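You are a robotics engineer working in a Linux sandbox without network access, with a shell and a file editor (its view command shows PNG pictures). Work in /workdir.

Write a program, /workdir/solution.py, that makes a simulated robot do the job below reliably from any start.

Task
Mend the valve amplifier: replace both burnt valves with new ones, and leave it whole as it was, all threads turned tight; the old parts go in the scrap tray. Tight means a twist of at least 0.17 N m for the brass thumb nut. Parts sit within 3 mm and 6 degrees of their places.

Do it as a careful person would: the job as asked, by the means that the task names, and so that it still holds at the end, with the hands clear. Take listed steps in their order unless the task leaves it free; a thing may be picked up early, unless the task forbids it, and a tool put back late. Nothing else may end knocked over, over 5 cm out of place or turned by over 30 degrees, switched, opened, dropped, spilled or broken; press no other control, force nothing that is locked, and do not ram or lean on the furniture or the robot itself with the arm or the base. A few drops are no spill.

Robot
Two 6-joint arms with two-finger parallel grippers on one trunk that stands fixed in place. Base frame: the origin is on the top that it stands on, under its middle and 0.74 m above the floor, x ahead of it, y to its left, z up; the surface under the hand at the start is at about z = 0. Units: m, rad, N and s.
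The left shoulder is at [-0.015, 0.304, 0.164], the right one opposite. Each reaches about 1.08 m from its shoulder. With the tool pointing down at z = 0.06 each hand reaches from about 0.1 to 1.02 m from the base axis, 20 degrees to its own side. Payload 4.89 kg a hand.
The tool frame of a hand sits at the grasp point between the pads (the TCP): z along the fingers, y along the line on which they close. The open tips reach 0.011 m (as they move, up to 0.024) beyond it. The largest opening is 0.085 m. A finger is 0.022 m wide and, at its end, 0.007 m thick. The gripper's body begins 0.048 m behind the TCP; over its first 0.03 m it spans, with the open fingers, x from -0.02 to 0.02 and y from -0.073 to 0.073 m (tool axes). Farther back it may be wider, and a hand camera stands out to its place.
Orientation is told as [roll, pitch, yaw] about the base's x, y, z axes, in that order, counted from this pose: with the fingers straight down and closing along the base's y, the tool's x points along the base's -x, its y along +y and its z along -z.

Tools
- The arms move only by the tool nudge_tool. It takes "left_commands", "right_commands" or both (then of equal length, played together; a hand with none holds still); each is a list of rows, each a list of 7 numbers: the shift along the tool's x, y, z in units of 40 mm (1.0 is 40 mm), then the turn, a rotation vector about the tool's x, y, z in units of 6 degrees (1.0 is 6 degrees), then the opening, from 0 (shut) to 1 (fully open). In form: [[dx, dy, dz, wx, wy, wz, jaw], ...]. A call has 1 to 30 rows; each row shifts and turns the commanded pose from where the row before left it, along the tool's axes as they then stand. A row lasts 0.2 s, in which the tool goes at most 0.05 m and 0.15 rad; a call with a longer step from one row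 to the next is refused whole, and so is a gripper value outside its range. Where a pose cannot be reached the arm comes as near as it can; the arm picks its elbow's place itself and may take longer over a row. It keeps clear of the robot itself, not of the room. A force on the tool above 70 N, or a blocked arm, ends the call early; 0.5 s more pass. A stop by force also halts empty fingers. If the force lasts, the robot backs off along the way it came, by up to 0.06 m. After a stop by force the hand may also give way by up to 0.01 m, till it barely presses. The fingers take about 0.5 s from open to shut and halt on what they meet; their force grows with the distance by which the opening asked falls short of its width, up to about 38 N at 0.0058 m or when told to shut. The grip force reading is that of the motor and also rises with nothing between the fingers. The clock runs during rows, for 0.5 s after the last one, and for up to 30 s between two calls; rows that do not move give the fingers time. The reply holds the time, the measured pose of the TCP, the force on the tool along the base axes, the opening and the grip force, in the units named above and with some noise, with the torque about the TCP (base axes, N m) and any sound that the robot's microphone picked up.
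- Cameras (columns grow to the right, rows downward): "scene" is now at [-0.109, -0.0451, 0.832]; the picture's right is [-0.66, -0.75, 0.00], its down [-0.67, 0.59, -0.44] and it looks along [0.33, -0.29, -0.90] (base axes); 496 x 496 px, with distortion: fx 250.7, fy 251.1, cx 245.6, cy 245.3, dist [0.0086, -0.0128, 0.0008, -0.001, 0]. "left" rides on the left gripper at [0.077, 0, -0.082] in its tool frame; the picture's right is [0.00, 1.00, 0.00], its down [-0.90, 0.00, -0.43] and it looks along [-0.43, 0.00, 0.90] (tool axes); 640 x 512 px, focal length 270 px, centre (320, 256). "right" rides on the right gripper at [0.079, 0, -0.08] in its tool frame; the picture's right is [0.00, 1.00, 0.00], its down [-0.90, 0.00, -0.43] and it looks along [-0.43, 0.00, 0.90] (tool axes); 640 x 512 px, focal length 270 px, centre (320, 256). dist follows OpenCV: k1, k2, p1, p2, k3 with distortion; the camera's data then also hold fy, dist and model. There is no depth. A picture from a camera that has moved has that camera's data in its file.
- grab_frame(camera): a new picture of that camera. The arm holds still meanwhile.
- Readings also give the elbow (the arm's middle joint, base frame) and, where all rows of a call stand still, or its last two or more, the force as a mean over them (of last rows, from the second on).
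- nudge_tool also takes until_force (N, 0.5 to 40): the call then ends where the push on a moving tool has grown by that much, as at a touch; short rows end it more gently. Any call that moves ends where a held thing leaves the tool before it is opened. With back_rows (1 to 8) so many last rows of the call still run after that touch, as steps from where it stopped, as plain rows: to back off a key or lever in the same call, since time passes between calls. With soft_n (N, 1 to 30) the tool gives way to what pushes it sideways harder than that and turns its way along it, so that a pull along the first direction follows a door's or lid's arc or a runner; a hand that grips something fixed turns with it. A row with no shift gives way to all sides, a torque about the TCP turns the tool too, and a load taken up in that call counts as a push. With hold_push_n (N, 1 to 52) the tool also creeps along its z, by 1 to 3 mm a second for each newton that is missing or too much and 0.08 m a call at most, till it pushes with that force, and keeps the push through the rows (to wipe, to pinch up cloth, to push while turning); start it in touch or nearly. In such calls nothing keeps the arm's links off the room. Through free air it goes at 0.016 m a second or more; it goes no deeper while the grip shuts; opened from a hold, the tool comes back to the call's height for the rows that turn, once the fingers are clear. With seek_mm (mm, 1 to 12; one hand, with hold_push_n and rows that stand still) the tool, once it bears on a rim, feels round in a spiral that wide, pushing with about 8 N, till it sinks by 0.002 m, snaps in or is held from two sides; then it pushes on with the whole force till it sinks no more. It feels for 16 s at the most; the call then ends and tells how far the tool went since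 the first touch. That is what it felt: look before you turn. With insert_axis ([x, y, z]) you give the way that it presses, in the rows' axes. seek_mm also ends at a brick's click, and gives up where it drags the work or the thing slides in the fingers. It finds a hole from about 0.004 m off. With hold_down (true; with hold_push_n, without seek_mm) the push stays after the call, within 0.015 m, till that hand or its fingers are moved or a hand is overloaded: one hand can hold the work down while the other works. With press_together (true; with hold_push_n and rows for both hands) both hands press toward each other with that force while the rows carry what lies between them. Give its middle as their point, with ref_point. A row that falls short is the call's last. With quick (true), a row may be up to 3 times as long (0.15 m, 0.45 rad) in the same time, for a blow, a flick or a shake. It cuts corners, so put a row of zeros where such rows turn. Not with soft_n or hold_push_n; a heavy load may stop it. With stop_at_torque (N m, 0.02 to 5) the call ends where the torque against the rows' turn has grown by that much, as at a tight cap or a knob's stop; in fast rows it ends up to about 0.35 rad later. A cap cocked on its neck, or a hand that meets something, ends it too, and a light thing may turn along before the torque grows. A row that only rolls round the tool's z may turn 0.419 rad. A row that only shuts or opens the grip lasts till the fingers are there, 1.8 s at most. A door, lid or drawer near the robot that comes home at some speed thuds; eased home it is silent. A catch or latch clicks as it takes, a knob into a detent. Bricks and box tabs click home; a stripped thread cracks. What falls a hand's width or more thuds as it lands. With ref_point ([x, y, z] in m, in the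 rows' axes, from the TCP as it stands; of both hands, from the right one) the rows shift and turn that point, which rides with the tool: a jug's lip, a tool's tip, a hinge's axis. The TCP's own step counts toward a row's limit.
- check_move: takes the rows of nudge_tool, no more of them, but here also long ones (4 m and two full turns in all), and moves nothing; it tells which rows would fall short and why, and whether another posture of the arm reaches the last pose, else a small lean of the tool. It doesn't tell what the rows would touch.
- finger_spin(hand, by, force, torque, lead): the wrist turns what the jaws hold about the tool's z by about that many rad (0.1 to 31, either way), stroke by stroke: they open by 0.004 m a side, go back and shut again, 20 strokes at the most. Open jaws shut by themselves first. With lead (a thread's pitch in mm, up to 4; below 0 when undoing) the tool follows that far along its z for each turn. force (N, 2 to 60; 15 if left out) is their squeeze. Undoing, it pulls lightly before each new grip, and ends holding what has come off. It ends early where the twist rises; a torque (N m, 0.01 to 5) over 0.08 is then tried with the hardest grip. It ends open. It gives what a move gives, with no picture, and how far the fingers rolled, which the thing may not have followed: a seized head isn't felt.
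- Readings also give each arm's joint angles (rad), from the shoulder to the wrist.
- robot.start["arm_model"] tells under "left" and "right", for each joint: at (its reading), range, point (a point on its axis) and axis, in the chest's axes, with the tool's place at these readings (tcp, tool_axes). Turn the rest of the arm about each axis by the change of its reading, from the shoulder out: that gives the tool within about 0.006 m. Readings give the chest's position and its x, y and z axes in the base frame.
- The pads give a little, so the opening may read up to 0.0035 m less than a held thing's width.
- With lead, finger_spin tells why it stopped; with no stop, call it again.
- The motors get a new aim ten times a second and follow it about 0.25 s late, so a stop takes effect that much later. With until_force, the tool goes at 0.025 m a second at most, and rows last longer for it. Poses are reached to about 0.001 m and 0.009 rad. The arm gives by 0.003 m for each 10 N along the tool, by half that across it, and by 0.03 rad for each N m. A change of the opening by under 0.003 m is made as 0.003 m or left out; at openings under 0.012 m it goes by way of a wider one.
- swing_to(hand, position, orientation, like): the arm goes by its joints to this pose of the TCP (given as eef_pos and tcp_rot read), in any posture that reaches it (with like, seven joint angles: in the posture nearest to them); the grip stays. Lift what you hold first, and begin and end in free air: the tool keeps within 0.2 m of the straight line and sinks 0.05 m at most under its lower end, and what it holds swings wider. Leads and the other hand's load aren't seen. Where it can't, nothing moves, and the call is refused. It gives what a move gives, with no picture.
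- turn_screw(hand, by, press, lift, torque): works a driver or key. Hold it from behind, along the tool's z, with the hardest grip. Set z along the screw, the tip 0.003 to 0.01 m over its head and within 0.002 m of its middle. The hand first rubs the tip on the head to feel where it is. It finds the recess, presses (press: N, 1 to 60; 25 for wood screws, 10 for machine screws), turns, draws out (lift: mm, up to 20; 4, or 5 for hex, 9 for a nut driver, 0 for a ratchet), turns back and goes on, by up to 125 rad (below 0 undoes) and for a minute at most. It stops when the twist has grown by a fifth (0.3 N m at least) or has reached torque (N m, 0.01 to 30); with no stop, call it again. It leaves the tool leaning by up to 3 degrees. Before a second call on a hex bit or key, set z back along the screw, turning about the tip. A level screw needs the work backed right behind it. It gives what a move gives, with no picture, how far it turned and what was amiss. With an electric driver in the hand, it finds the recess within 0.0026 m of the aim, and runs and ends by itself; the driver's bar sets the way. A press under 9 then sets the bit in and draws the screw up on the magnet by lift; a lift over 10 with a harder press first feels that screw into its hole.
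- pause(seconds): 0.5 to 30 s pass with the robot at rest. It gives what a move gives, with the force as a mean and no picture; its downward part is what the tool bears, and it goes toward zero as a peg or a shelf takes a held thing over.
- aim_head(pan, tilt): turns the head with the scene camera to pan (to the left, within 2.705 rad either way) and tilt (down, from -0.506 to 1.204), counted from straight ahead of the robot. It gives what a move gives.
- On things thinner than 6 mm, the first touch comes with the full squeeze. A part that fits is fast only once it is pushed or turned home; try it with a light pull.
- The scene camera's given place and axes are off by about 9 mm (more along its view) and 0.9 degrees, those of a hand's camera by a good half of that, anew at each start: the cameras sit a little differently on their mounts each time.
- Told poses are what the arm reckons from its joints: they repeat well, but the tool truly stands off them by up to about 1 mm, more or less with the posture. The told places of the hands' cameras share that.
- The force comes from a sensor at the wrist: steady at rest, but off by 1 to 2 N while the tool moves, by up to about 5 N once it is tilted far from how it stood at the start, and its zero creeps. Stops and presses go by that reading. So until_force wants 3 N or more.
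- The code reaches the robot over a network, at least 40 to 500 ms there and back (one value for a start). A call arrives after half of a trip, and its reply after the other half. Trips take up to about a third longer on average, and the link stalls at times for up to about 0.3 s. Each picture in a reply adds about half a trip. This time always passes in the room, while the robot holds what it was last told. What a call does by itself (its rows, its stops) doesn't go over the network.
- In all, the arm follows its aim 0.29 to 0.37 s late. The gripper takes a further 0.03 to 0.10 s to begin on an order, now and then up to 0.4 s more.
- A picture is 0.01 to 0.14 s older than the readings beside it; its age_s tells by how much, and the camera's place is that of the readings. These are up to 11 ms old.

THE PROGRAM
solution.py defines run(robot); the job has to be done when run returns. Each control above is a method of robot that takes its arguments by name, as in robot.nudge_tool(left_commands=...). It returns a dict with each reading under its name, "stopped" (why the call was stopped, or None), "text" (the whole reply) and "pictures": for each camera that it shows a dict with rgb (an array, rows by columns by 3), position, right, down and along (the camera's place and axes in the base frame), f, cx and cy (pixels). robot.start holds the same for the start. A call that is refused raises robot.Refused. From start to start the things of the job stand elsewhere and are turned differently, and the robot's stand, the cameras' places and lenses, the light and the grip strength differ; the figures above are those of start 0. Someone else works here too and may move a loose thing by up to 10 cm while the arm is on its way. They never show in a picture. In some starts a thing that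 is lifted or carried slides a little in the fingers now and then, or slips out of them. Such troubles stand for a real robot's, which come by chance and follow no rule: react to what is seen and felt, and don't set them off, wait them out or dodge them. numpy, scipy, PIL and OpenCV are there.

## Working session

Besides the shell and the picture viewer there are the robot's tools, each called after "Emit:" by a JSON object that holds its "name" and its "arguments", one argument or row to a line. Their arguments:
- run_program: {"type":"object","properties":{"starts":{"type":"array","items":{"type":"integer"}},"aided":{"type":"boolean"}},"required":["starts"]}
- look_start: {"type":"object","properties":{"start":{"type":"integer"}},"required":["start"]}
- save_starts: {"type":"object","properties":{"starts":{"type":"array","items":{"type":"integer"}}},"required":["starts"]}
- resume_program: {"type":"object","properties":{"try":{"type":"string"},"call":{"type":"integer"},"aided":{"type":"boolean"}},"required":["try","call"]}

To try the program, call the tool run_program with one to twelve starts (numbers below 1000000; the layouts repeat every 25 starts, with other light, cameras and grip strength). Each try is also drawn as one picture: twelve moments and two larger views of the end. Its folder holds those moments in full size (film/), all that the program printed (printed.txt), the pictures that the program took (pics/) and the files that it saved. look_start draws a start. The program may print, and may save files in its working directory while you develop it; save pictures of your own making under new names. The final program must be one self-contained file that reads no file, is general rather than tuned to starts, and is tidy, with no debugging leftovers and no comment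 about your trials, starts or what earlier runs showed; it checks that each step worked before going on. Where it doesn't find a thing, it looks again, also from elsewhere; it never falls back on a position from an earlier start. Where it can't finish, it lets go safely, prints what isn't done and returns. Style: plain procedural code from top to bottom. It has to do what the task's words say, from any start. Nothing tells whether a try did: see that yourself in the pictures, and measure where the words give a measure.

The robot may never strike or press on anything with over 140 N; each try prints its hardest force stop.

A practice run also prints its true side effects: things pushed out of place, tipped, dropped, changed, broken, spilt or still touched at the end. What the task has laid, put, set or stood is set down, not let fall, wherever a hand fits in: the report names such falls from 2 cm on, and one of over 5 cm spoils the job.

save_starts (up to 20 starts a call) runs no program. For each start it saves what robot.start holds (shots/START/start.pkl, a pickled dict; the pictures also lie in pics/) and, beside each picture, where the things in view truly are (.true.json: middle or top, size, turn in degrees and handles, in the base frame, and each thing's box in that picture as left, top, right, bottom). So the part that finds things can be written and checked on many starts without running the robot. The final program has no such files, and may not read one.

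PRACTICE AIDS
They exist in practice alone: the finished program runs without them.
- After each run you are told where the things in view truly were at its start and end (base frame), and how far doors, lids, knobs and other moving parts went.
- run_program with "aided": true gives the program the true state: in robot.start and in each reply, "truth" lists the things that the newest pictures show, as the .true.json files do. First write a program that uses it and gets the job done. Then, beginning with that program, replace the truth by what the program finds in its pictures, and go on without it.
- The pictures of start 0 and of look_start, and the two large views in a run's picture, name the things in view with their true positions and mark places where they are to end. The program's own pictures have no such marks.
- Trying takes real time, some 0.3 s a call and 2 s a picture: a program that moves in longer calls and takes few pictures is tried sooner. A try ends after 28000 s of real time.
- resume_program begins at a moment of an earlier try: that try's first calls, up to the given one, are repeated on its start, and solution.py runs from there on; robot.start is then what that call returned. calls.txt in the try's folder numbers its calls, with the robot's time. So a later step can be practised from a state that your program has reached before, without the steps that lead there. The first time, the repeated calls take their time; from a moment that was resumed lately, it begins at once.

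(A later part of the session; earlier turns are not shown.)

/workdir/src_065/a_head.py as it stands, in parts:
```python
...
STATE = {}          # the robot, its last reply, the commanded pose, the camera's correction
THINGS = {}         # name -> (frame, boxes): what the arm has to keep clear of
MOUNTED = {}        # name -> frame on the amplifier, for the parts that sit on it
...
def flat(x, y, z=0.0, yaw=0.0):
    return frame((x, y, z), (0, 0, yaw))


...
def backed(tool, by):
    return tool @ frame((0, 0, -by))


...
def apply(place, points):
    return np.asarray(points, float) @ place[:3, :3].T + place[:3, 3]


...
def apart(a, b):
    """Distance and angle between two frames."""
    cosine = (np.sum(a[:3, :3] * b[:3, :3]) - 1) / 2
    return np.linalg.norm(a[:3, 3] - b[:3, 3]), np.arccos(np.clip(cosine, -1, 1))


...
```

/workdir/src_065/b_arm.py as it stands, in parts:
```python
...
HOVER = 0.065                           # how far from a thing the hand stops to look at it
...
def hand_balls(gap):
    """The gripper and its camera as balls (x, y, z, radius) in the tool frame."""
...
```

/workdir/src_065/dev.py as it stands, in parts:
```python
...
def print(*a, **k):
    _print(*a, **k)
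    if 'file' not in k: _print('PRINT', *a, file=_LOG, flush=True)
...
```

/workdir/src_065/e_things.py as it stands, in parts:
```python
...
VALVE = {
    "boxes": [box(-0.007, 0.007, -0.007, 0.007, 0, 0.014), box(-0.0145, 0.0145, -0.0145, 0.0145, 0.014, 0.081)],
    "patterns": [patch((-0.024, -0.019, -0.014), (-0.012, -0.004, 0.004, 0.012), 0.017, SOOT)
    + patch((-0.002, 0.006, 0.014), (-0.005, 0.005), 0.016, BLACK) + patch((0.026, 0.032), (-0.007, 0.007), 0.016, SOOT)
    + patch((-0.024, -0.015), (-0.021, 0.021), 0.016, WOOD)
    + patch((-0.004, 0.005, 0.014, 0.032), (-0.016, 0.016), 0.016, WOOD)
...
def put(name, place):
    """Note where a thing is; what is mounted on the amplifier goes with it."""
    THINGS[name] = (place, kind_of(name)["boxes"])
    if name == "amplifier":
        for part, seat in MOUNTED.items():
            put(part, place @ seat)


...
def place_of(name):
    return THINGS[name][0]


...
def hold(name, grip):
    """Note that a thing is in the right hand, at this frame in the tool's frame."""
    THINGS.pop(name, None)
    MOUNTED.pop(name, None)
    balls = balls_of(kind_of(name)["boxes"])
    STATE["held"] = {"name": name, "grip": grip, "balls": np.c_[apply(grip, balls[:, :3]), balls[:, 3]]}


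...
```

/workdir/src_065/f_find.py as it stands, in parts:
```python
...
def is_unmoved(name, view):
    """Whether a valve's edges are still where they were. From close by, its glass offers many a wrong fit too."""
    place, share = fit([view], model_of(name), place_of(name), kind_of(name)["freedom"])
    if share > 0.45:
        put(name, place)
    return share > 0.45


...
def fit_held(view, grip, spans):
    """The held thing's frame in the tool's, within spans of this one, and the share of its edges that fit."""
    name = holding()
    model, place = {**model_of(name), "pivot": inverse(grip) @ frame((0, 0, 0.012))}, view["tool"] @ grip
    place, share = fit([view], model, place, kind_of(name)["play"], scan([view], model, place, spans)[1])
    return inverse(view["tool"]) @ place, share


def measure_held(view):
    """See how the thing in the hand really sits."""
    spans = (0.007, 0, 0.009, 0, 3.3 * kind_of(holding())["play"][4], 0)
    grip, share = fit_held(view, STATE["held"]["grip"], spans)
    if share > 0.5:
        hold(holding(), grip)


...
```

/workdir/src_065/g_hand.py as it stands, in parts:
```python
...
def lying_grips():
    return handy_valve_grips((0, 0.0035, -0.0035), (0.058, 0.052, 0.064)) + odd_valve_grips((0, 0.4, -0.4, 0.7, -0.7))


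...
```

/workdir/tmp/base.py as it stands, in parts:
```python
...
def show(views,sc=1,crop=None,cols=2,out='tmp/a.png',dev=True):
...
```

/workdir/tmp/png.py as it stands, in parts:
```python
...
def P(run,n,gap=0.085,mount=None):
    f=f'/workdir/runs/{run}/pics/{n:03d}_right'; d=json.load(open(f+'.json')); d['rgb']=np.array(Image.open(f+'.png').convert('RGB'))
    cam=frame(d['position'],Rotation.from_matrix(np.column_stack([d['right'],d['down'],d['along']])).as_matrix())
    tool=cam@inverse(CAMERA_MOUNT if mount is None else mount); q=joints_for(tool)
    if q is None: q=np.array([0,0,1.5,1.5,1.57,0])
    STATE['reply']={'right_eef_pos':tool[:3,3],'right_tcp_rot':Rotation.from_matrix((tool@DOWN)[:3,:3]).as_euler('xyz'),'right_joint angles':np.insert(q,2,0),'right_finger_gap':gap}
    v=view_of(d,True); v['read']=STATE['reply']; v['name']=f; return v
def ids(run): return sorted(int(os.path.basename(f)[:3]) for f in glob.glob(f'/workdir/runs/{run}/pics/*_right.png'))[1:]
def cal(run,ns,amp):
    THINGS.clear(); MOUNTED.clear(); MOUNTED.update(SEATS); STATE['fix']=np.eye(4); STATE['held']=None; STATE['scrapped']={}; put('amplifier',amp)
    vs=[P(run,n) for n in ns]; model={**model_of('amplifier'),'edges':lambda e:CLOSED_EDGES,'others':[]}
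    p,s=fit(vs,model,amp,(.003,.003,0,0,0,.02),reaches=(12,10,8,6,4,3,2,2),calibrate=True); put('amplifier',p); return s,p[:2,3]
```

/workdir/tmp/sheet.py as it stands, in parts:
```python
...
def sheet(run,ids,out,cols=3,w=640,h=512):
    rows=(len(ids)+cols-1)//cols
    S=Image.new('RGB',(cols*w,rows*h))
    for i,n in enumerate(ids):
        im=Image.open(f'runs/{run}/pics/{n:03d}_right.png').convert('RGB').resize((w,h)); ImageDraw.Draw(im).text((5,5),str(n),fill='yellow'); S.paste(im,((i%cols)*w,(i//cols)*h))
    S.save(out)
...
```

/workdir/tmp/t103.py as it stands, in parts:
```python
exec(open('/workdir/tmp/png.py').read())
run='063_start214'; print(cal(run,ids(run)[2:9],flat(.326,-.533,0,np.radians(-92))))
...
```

View /workdir/tmp/s214.png

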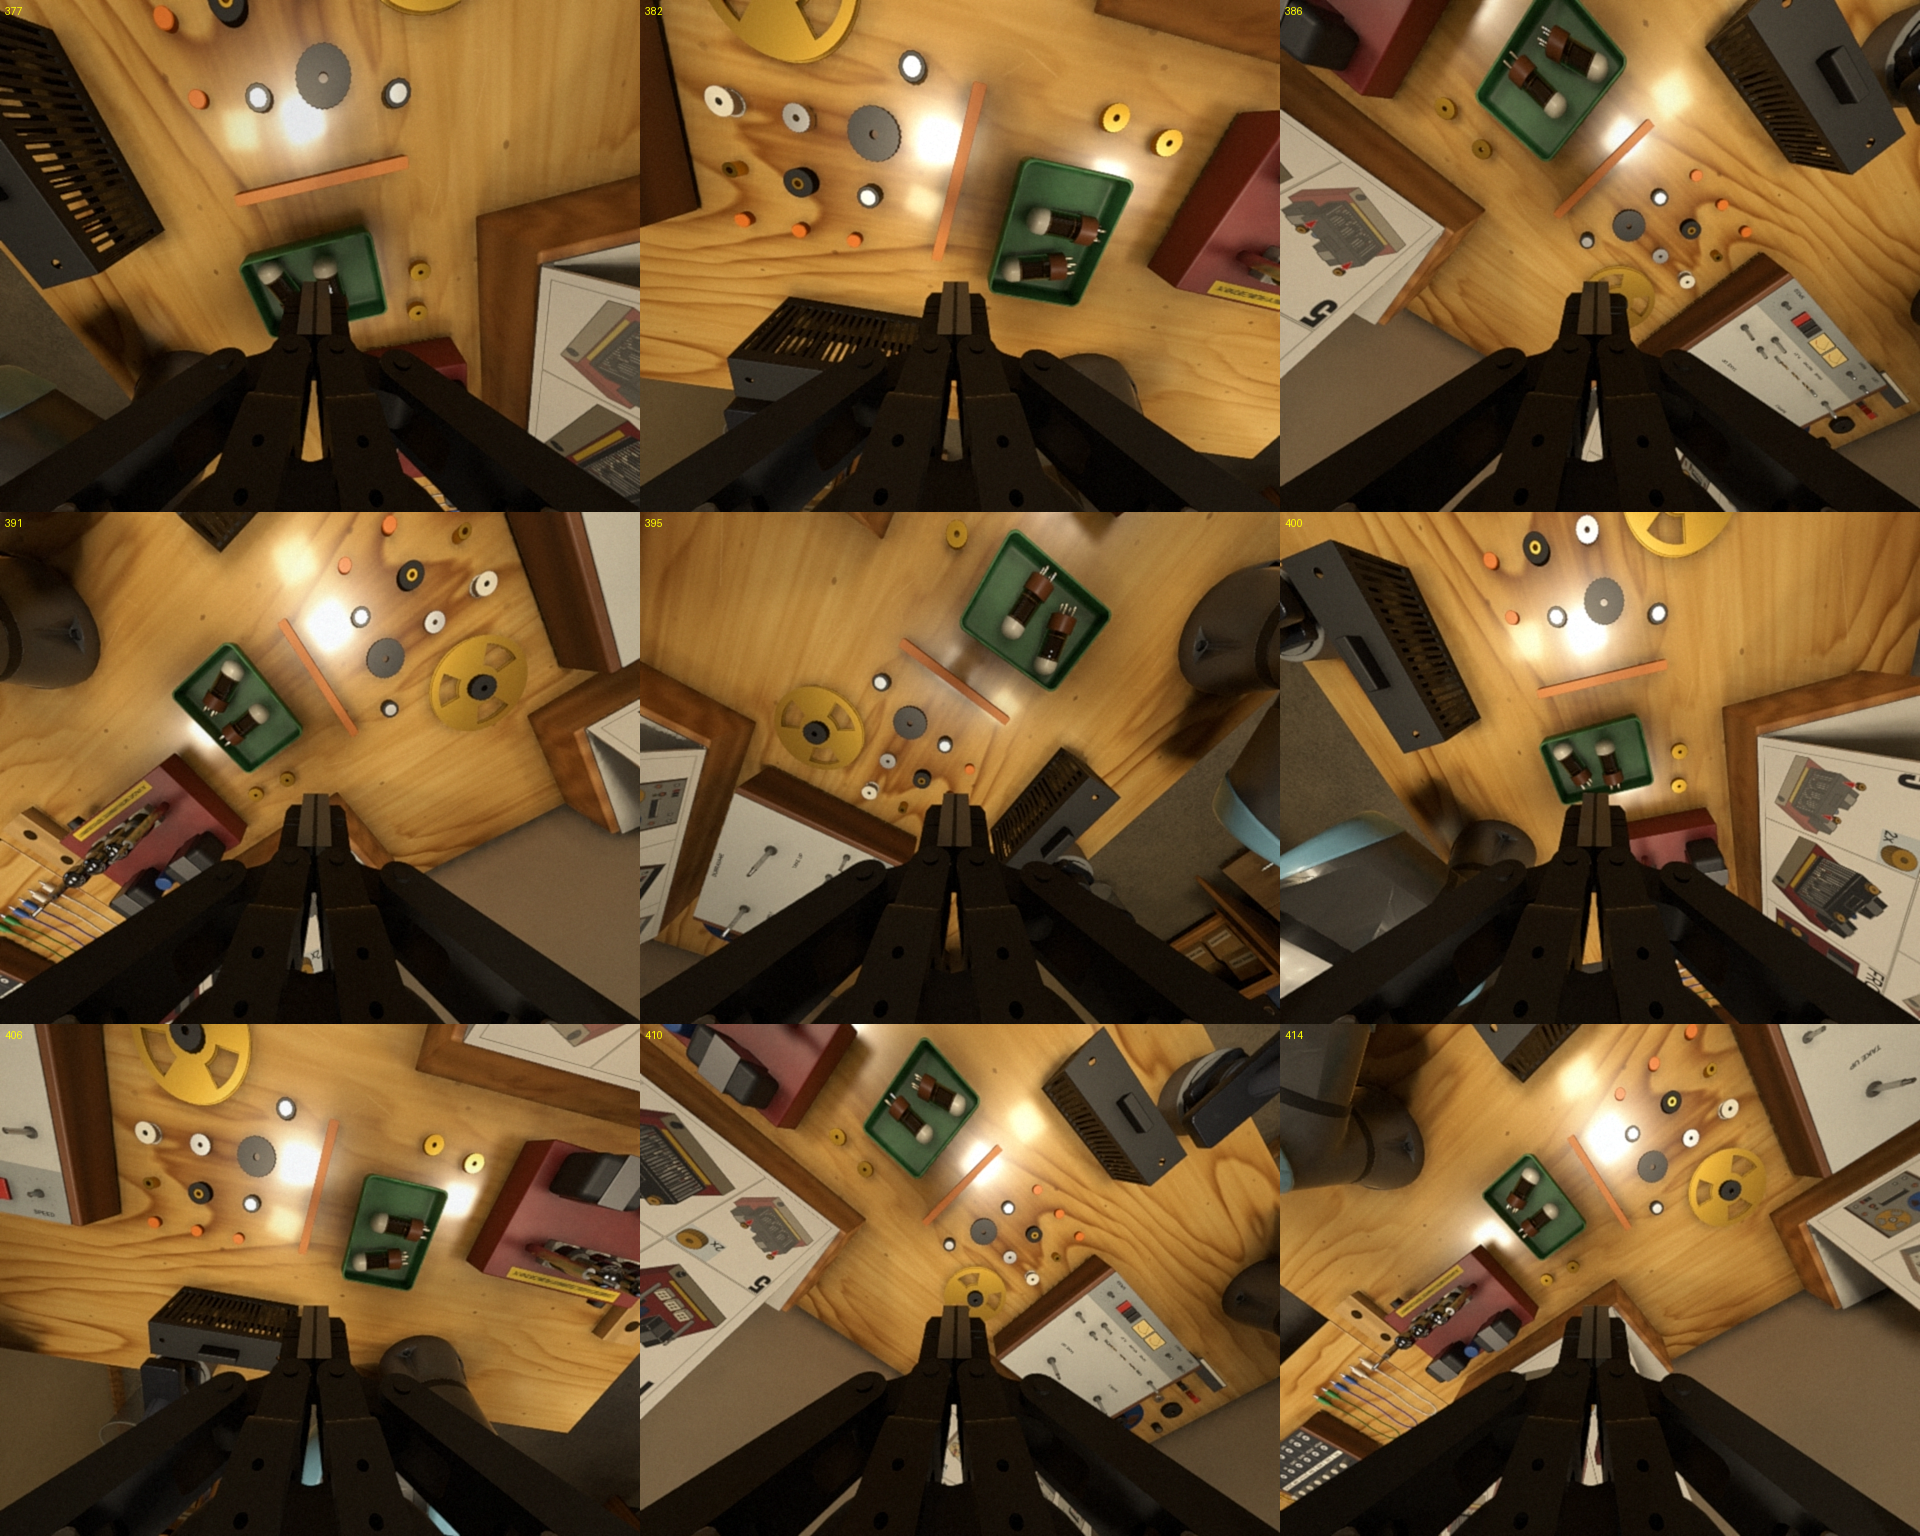

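View /workdir/tmp/s220.png

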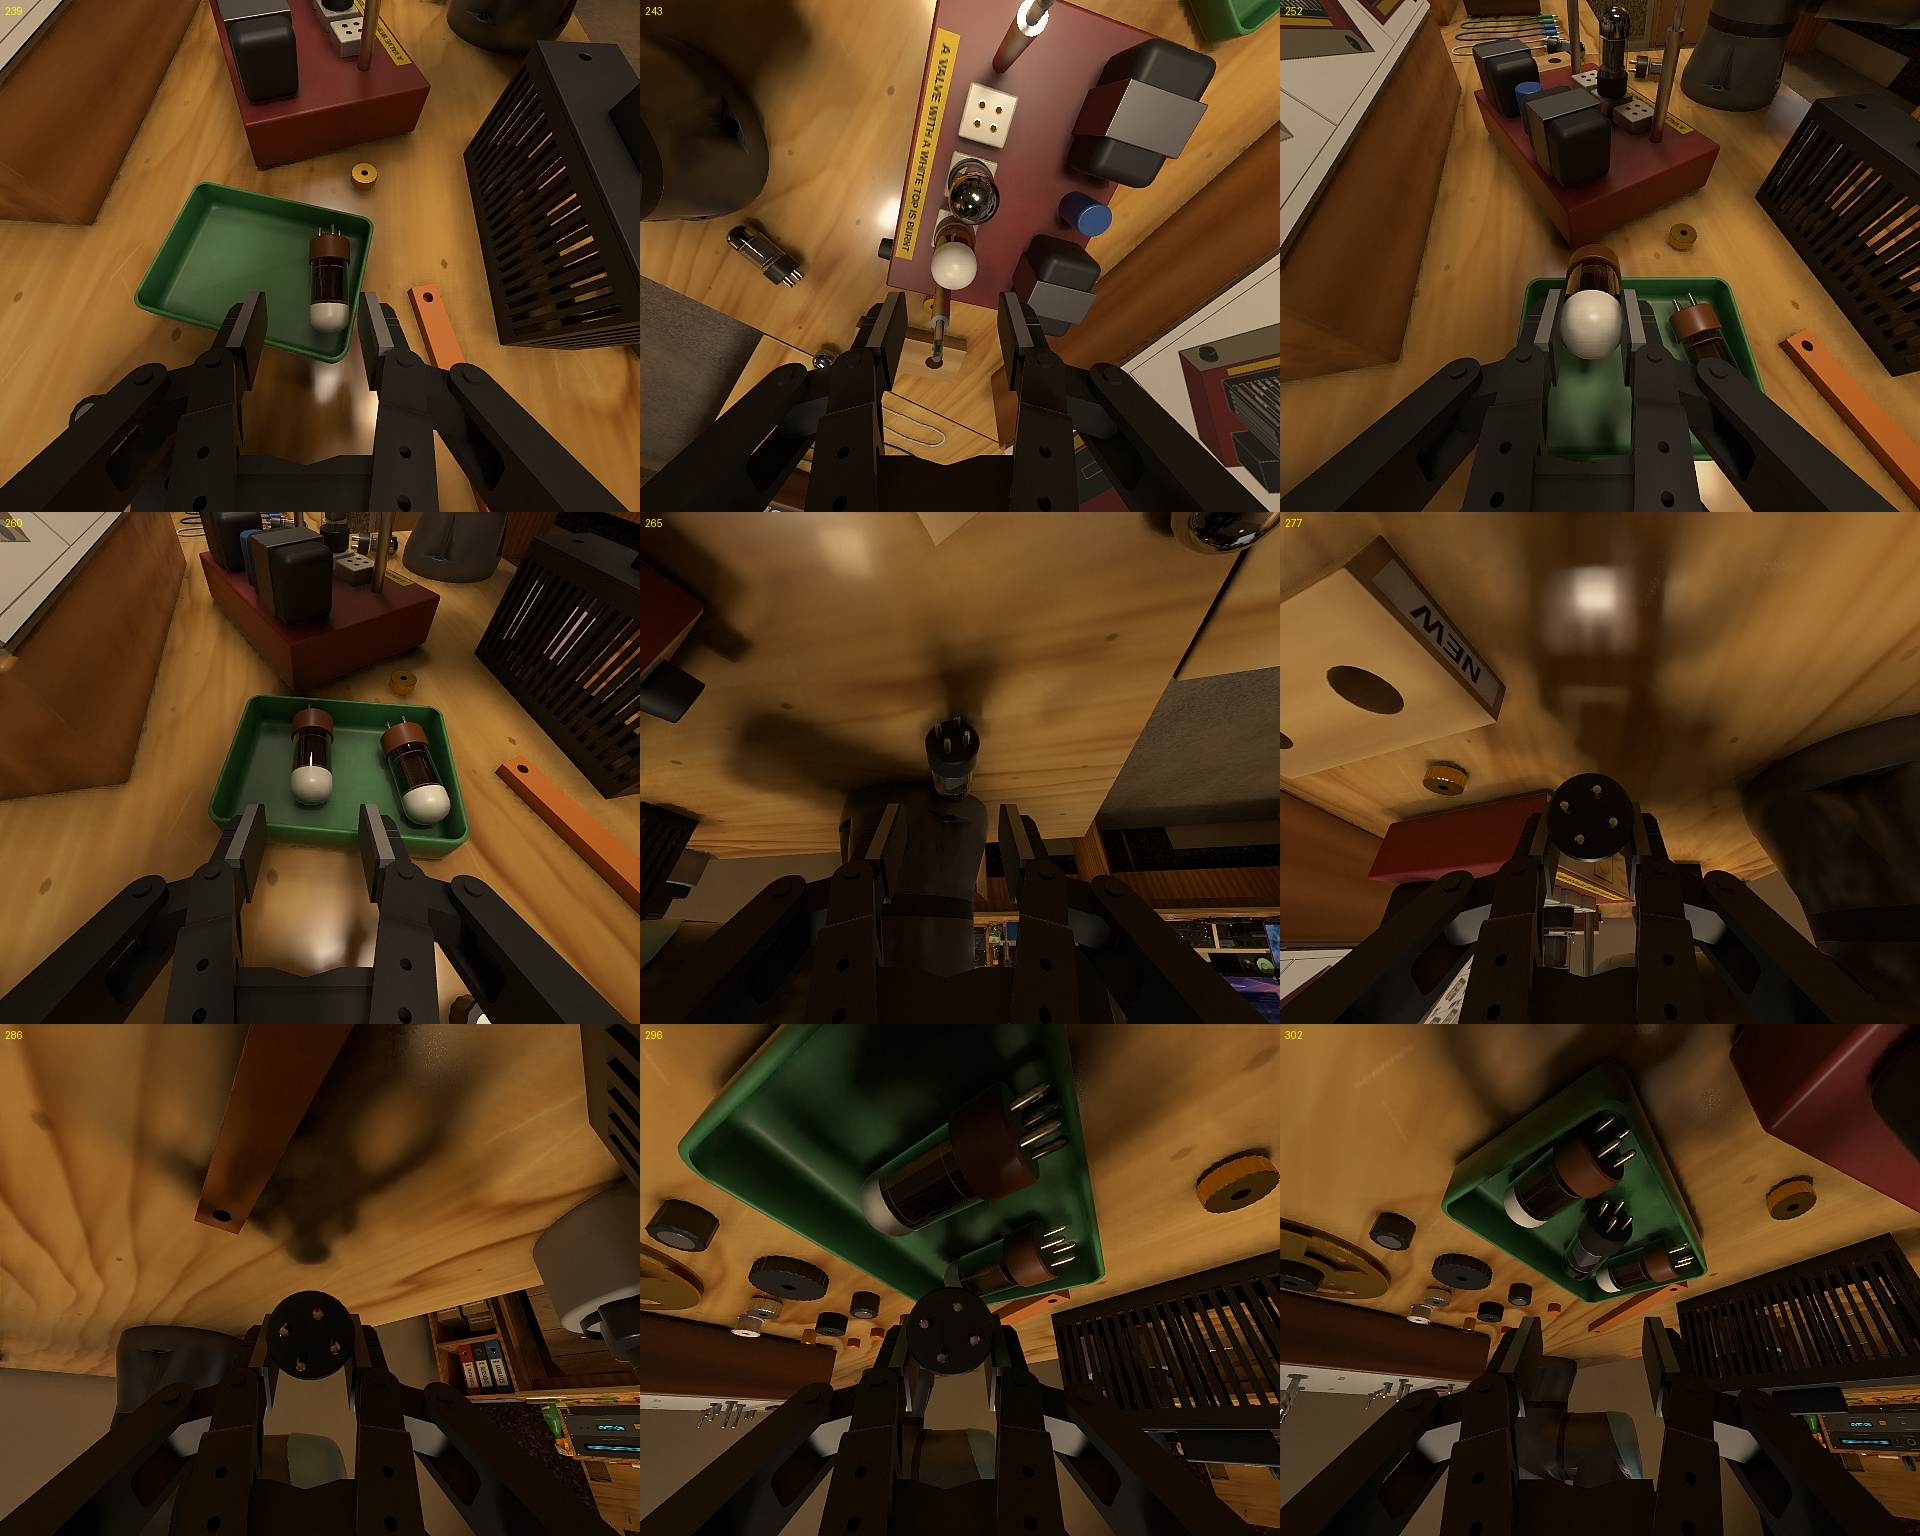

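View /workdir/runs/065_start233/film.png

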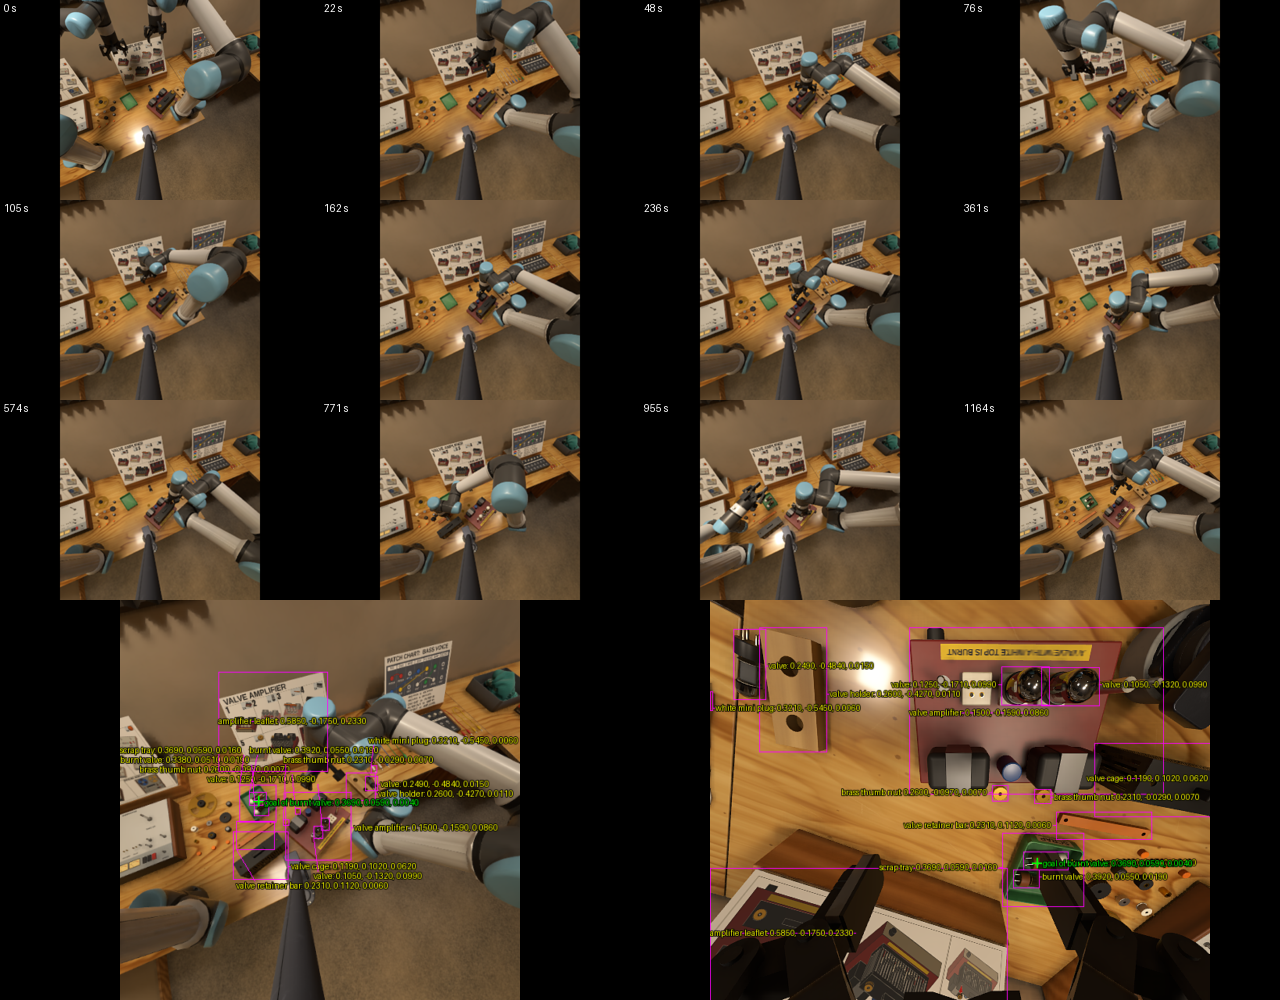

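```bash
cd /workdir && sed -n '229,257p' runs/065_start220/calls.txt | tr '\n' ';'; echo; cat > tmp/t104.py <<'E'
exec(open('/workdir/tmp/png.py').read())
run='065_start220'; print(cal(run,ids(run)[2:9],flat(.258,-.301,0,np.radians(-69))))
MOUNTED.clear(); THINGS.clear()
v=P(run,265,.043); print('hover',v['tool'][:3,3],v['tool'][:3,2])
put('spare 0',flat(.17,-.484,0,np.radians(-109-90))@VALVE['rest'])
best=None
for yaw in np.arange(4)*np.pi/2:
  pl=flat(.17,-.484,0,np.radians(-109)+yaw)@VALVE['rest']
  for i,g in enumerate(lying_grips()):
    d=apart(backed(pl@g['tool'],HOVER),v['tool']); c=d[0]+.05*d[1]
    if best is None or c<best[0]: best=(c,d,pl,g,i)
print(best[:2],best[4]); g=best[3]; put('spare 0',best[2]); print('unmoved',is_unmoved('spare 0',v),place_of('spare 0')[:3,3],best[2][:3,3]); print('held',g['held'][:3,3],g['held'][:3,2],g['skew'])
hold('spare 0',g['held']); ims=[]
for n in (277,286,296):
    v=P(run,n,.031); p=v['tool']@STATE['held']['grip']; print(n,'tool',v['tool'][:3,3],v['tool'][:3,2],'before: pins',p[:3,3],'axis',p[:3,2])
    gr,s=fit_held(v,STATE['held']['grip'],(0.007,0,0.009,0,.1,0)); p=v['tool']@gr; print('   share',s,'pins',p[:3,3],'axis',p[:3,2]); ims+=show([v],2,(220,200,420,400),out=None); measure_held(v)
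    h=hand_balls(.031); print('   lowest of hand (bulky, fingers)',(apply(v['tool'],h[:10,:3])[:,2]-h[:10,3]).min(),(apply(v['tool'],h[10:,:3])[:,2]-h[10:,3]).min())
sheet(ims,3)
E
python tmp/t104.py; grep -nE "^==|PRINT|drag|pull" runs/058_start83/log.txt | grep -v fit | cut -c1-120 | grep -E "==|PICTURE" | head -60
```

```text
229 766.9 s grab_frame;230 768.0 s nudge_tool;231 771.1 s nudge_tool;232 773.0 s nudge_tool;233 775.2 s nudge_tool;234 776.7 s nudge_tool;235 784.9 s check_move;236 791.7 s nudge_tool;237 798.4 s nudge_tool;238 800.3 s nudge_tool;239 801.5 s nudge_tool;240 801.5 s grab_frame;241 804.0 s nudge_tool;242 805.3 s nudge_tool;243 807.1 s nudge_tool;244 818.0 s check_move;245 824.7 s nudge_tool;246 828.1 s nudge_tool;247 829.2 s nudge_tool;248 829.3 s grab_frame;249 831.7 s nudge_tool;250 833.0 s nudge_tool;251 834.7 s nudge_tool;252 842.5 s nudge_tool;253 851.0 s nudge_tool;254 870.3 s check_move;255 873.1 s nudge_tool;256 874.2 s nudge_tool;257 874.3 s grab_frame;
(np.float64(0.9568452380952381), array([ 0.2577, -0.3012]))
hover [ 0.2098 -0.4944  0.0843] [-0.5132  0.1109 -0.8511]
(np.float64(0.009282053238029109), (np.float64(0.003183886535417876), np.float64(0.12196333405222463))) 222
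unmoved True [ 0.2103 -0.4945  0.0174] [ 0.2088 -0.4973  0.0174]
held [ 0.0344  0.     -0.0083] [-0.8279  0.      0.5608] 0
277 tool [ 0.2496 -0.4819  0.069 ] [-0.0011  0.5224 -0.8527] before: pins [ 0.2496 -0.5156  0.0581] axis [ 0.0003  0.999  -0.0458]
   share 0.6875 pins [ 0.2495 -0.5116  0.06  ] axis [ 0.0034  0.9901 -0.1404]
   lowest of hand (bulky, fingers) 0.08464534964129172 0.04535360841504596
286 tool [0.1173 0.1275 0.0712] [-0.4309  0.4228 -0.7972] before: pins [0.1378 0.1075 0.0593] axis [-0.7137  0.6992 -0.0423]
   share 0.7333333333333333 pins [0.139  0.1062 0.0622] axis [-0.7134  0.7004 -0.0235]
   lowest of hand (bulky, fingers) 0.07478142167609181 0.04796596278339586
296 tool [ 0.3199 -0.0158  0.0799] [-0.4136  0.4137 -0.811 ] before: pins [ 0.3414 -0.0376  0.0717] axis [-0.7017  0.711  -0.0467]
   share 0.625 pins [ 0.3414 -0.0376  0.0703] axis [-0.7005  0.7105 -0.0674]
   lowest of hand (bulky, fingers) 0.08640202034585415 0.056619997877973643
1:== take_working_posture ('left',) cpu 0
2:== take_working_posture ('right',) cpu 0
3:== fold_left_arm () cpu 0
5:== find_amplifier () cpu 0
34:== find_tray () cpu 2
57:== clear_way_to_spares () cpu 6
91:63 clear_way_to_spares/make_room/drag_amplifier/pull_amplifier/approach/look PICTURE v015
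102:71 clear_way_to_spares/make_room/drag_amplifier/pull_amplifier/look PICTURE v016
109:75 clear_way_to_spares/make_room/drag_amplifier/pull_amplifier/approach/look PICTURE v017
121:83 clear_way_to_spares/make_room/drag_amplifier/pull_amplifier/look PICTURE v018
128:87 clear_way_to_spares/make_room/drag_amplifier/pull_amplifier/approach/look PICTURE v019
140:95 clear_way_to_spares/make_room/drag_amplifier/pull_amplifier/look PICTURE v020
156:== undo_nut ('nut 0',) cpu 45
177:== undo_nut ('nut 1',) cpu 46
198:== set_aside ('cage', 0.13) cpu 48
219:== set_aside ('bar', 0.05) cpu 49
239:== find_missing_spares () cpu 51
240:== burnt_valves () cpu 51
247:== scrap ('valve 0',) cpu 51
275:== scrap ('valve 2',) cpu 53
301:== plug_in ('spare 0', 'valve 0') cpu 54
352:== plug_in ('spare 1', 'valve 2') cpu 56
409:== fold_left_arm () cpu 60
479:== tighten_nut ('nut 0',) cpu 63
527:== tighten_nut ('nut 1',) cpu 65
570:== drag_amplifier (array([[[ 0.422 ,  0.9066,  0.    ,  0. cpu 66
573:445 slide_amplifier_back/drag_amplifier/pull_amplifier/approach/look PICTURE v060
585:453 slide_amplifier_back/drag_amplifier/pull_amplifier/look PICTURE v061
592:457 slide_amplifier_back/drag_amplifier/pull_amplifier/approach/look PICTURE v062
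604:465 slide_amplifier_back/drag_amplifier/pull_amplifier/look PICTURE v063
611:469 slide_amplifier_back/drag_amplifier/pull_amplifier/approach/look PICTURE v064
623:477 slide_amplifier_back/drag_amplifier/pull_amplifier/look PICTURE v065
```

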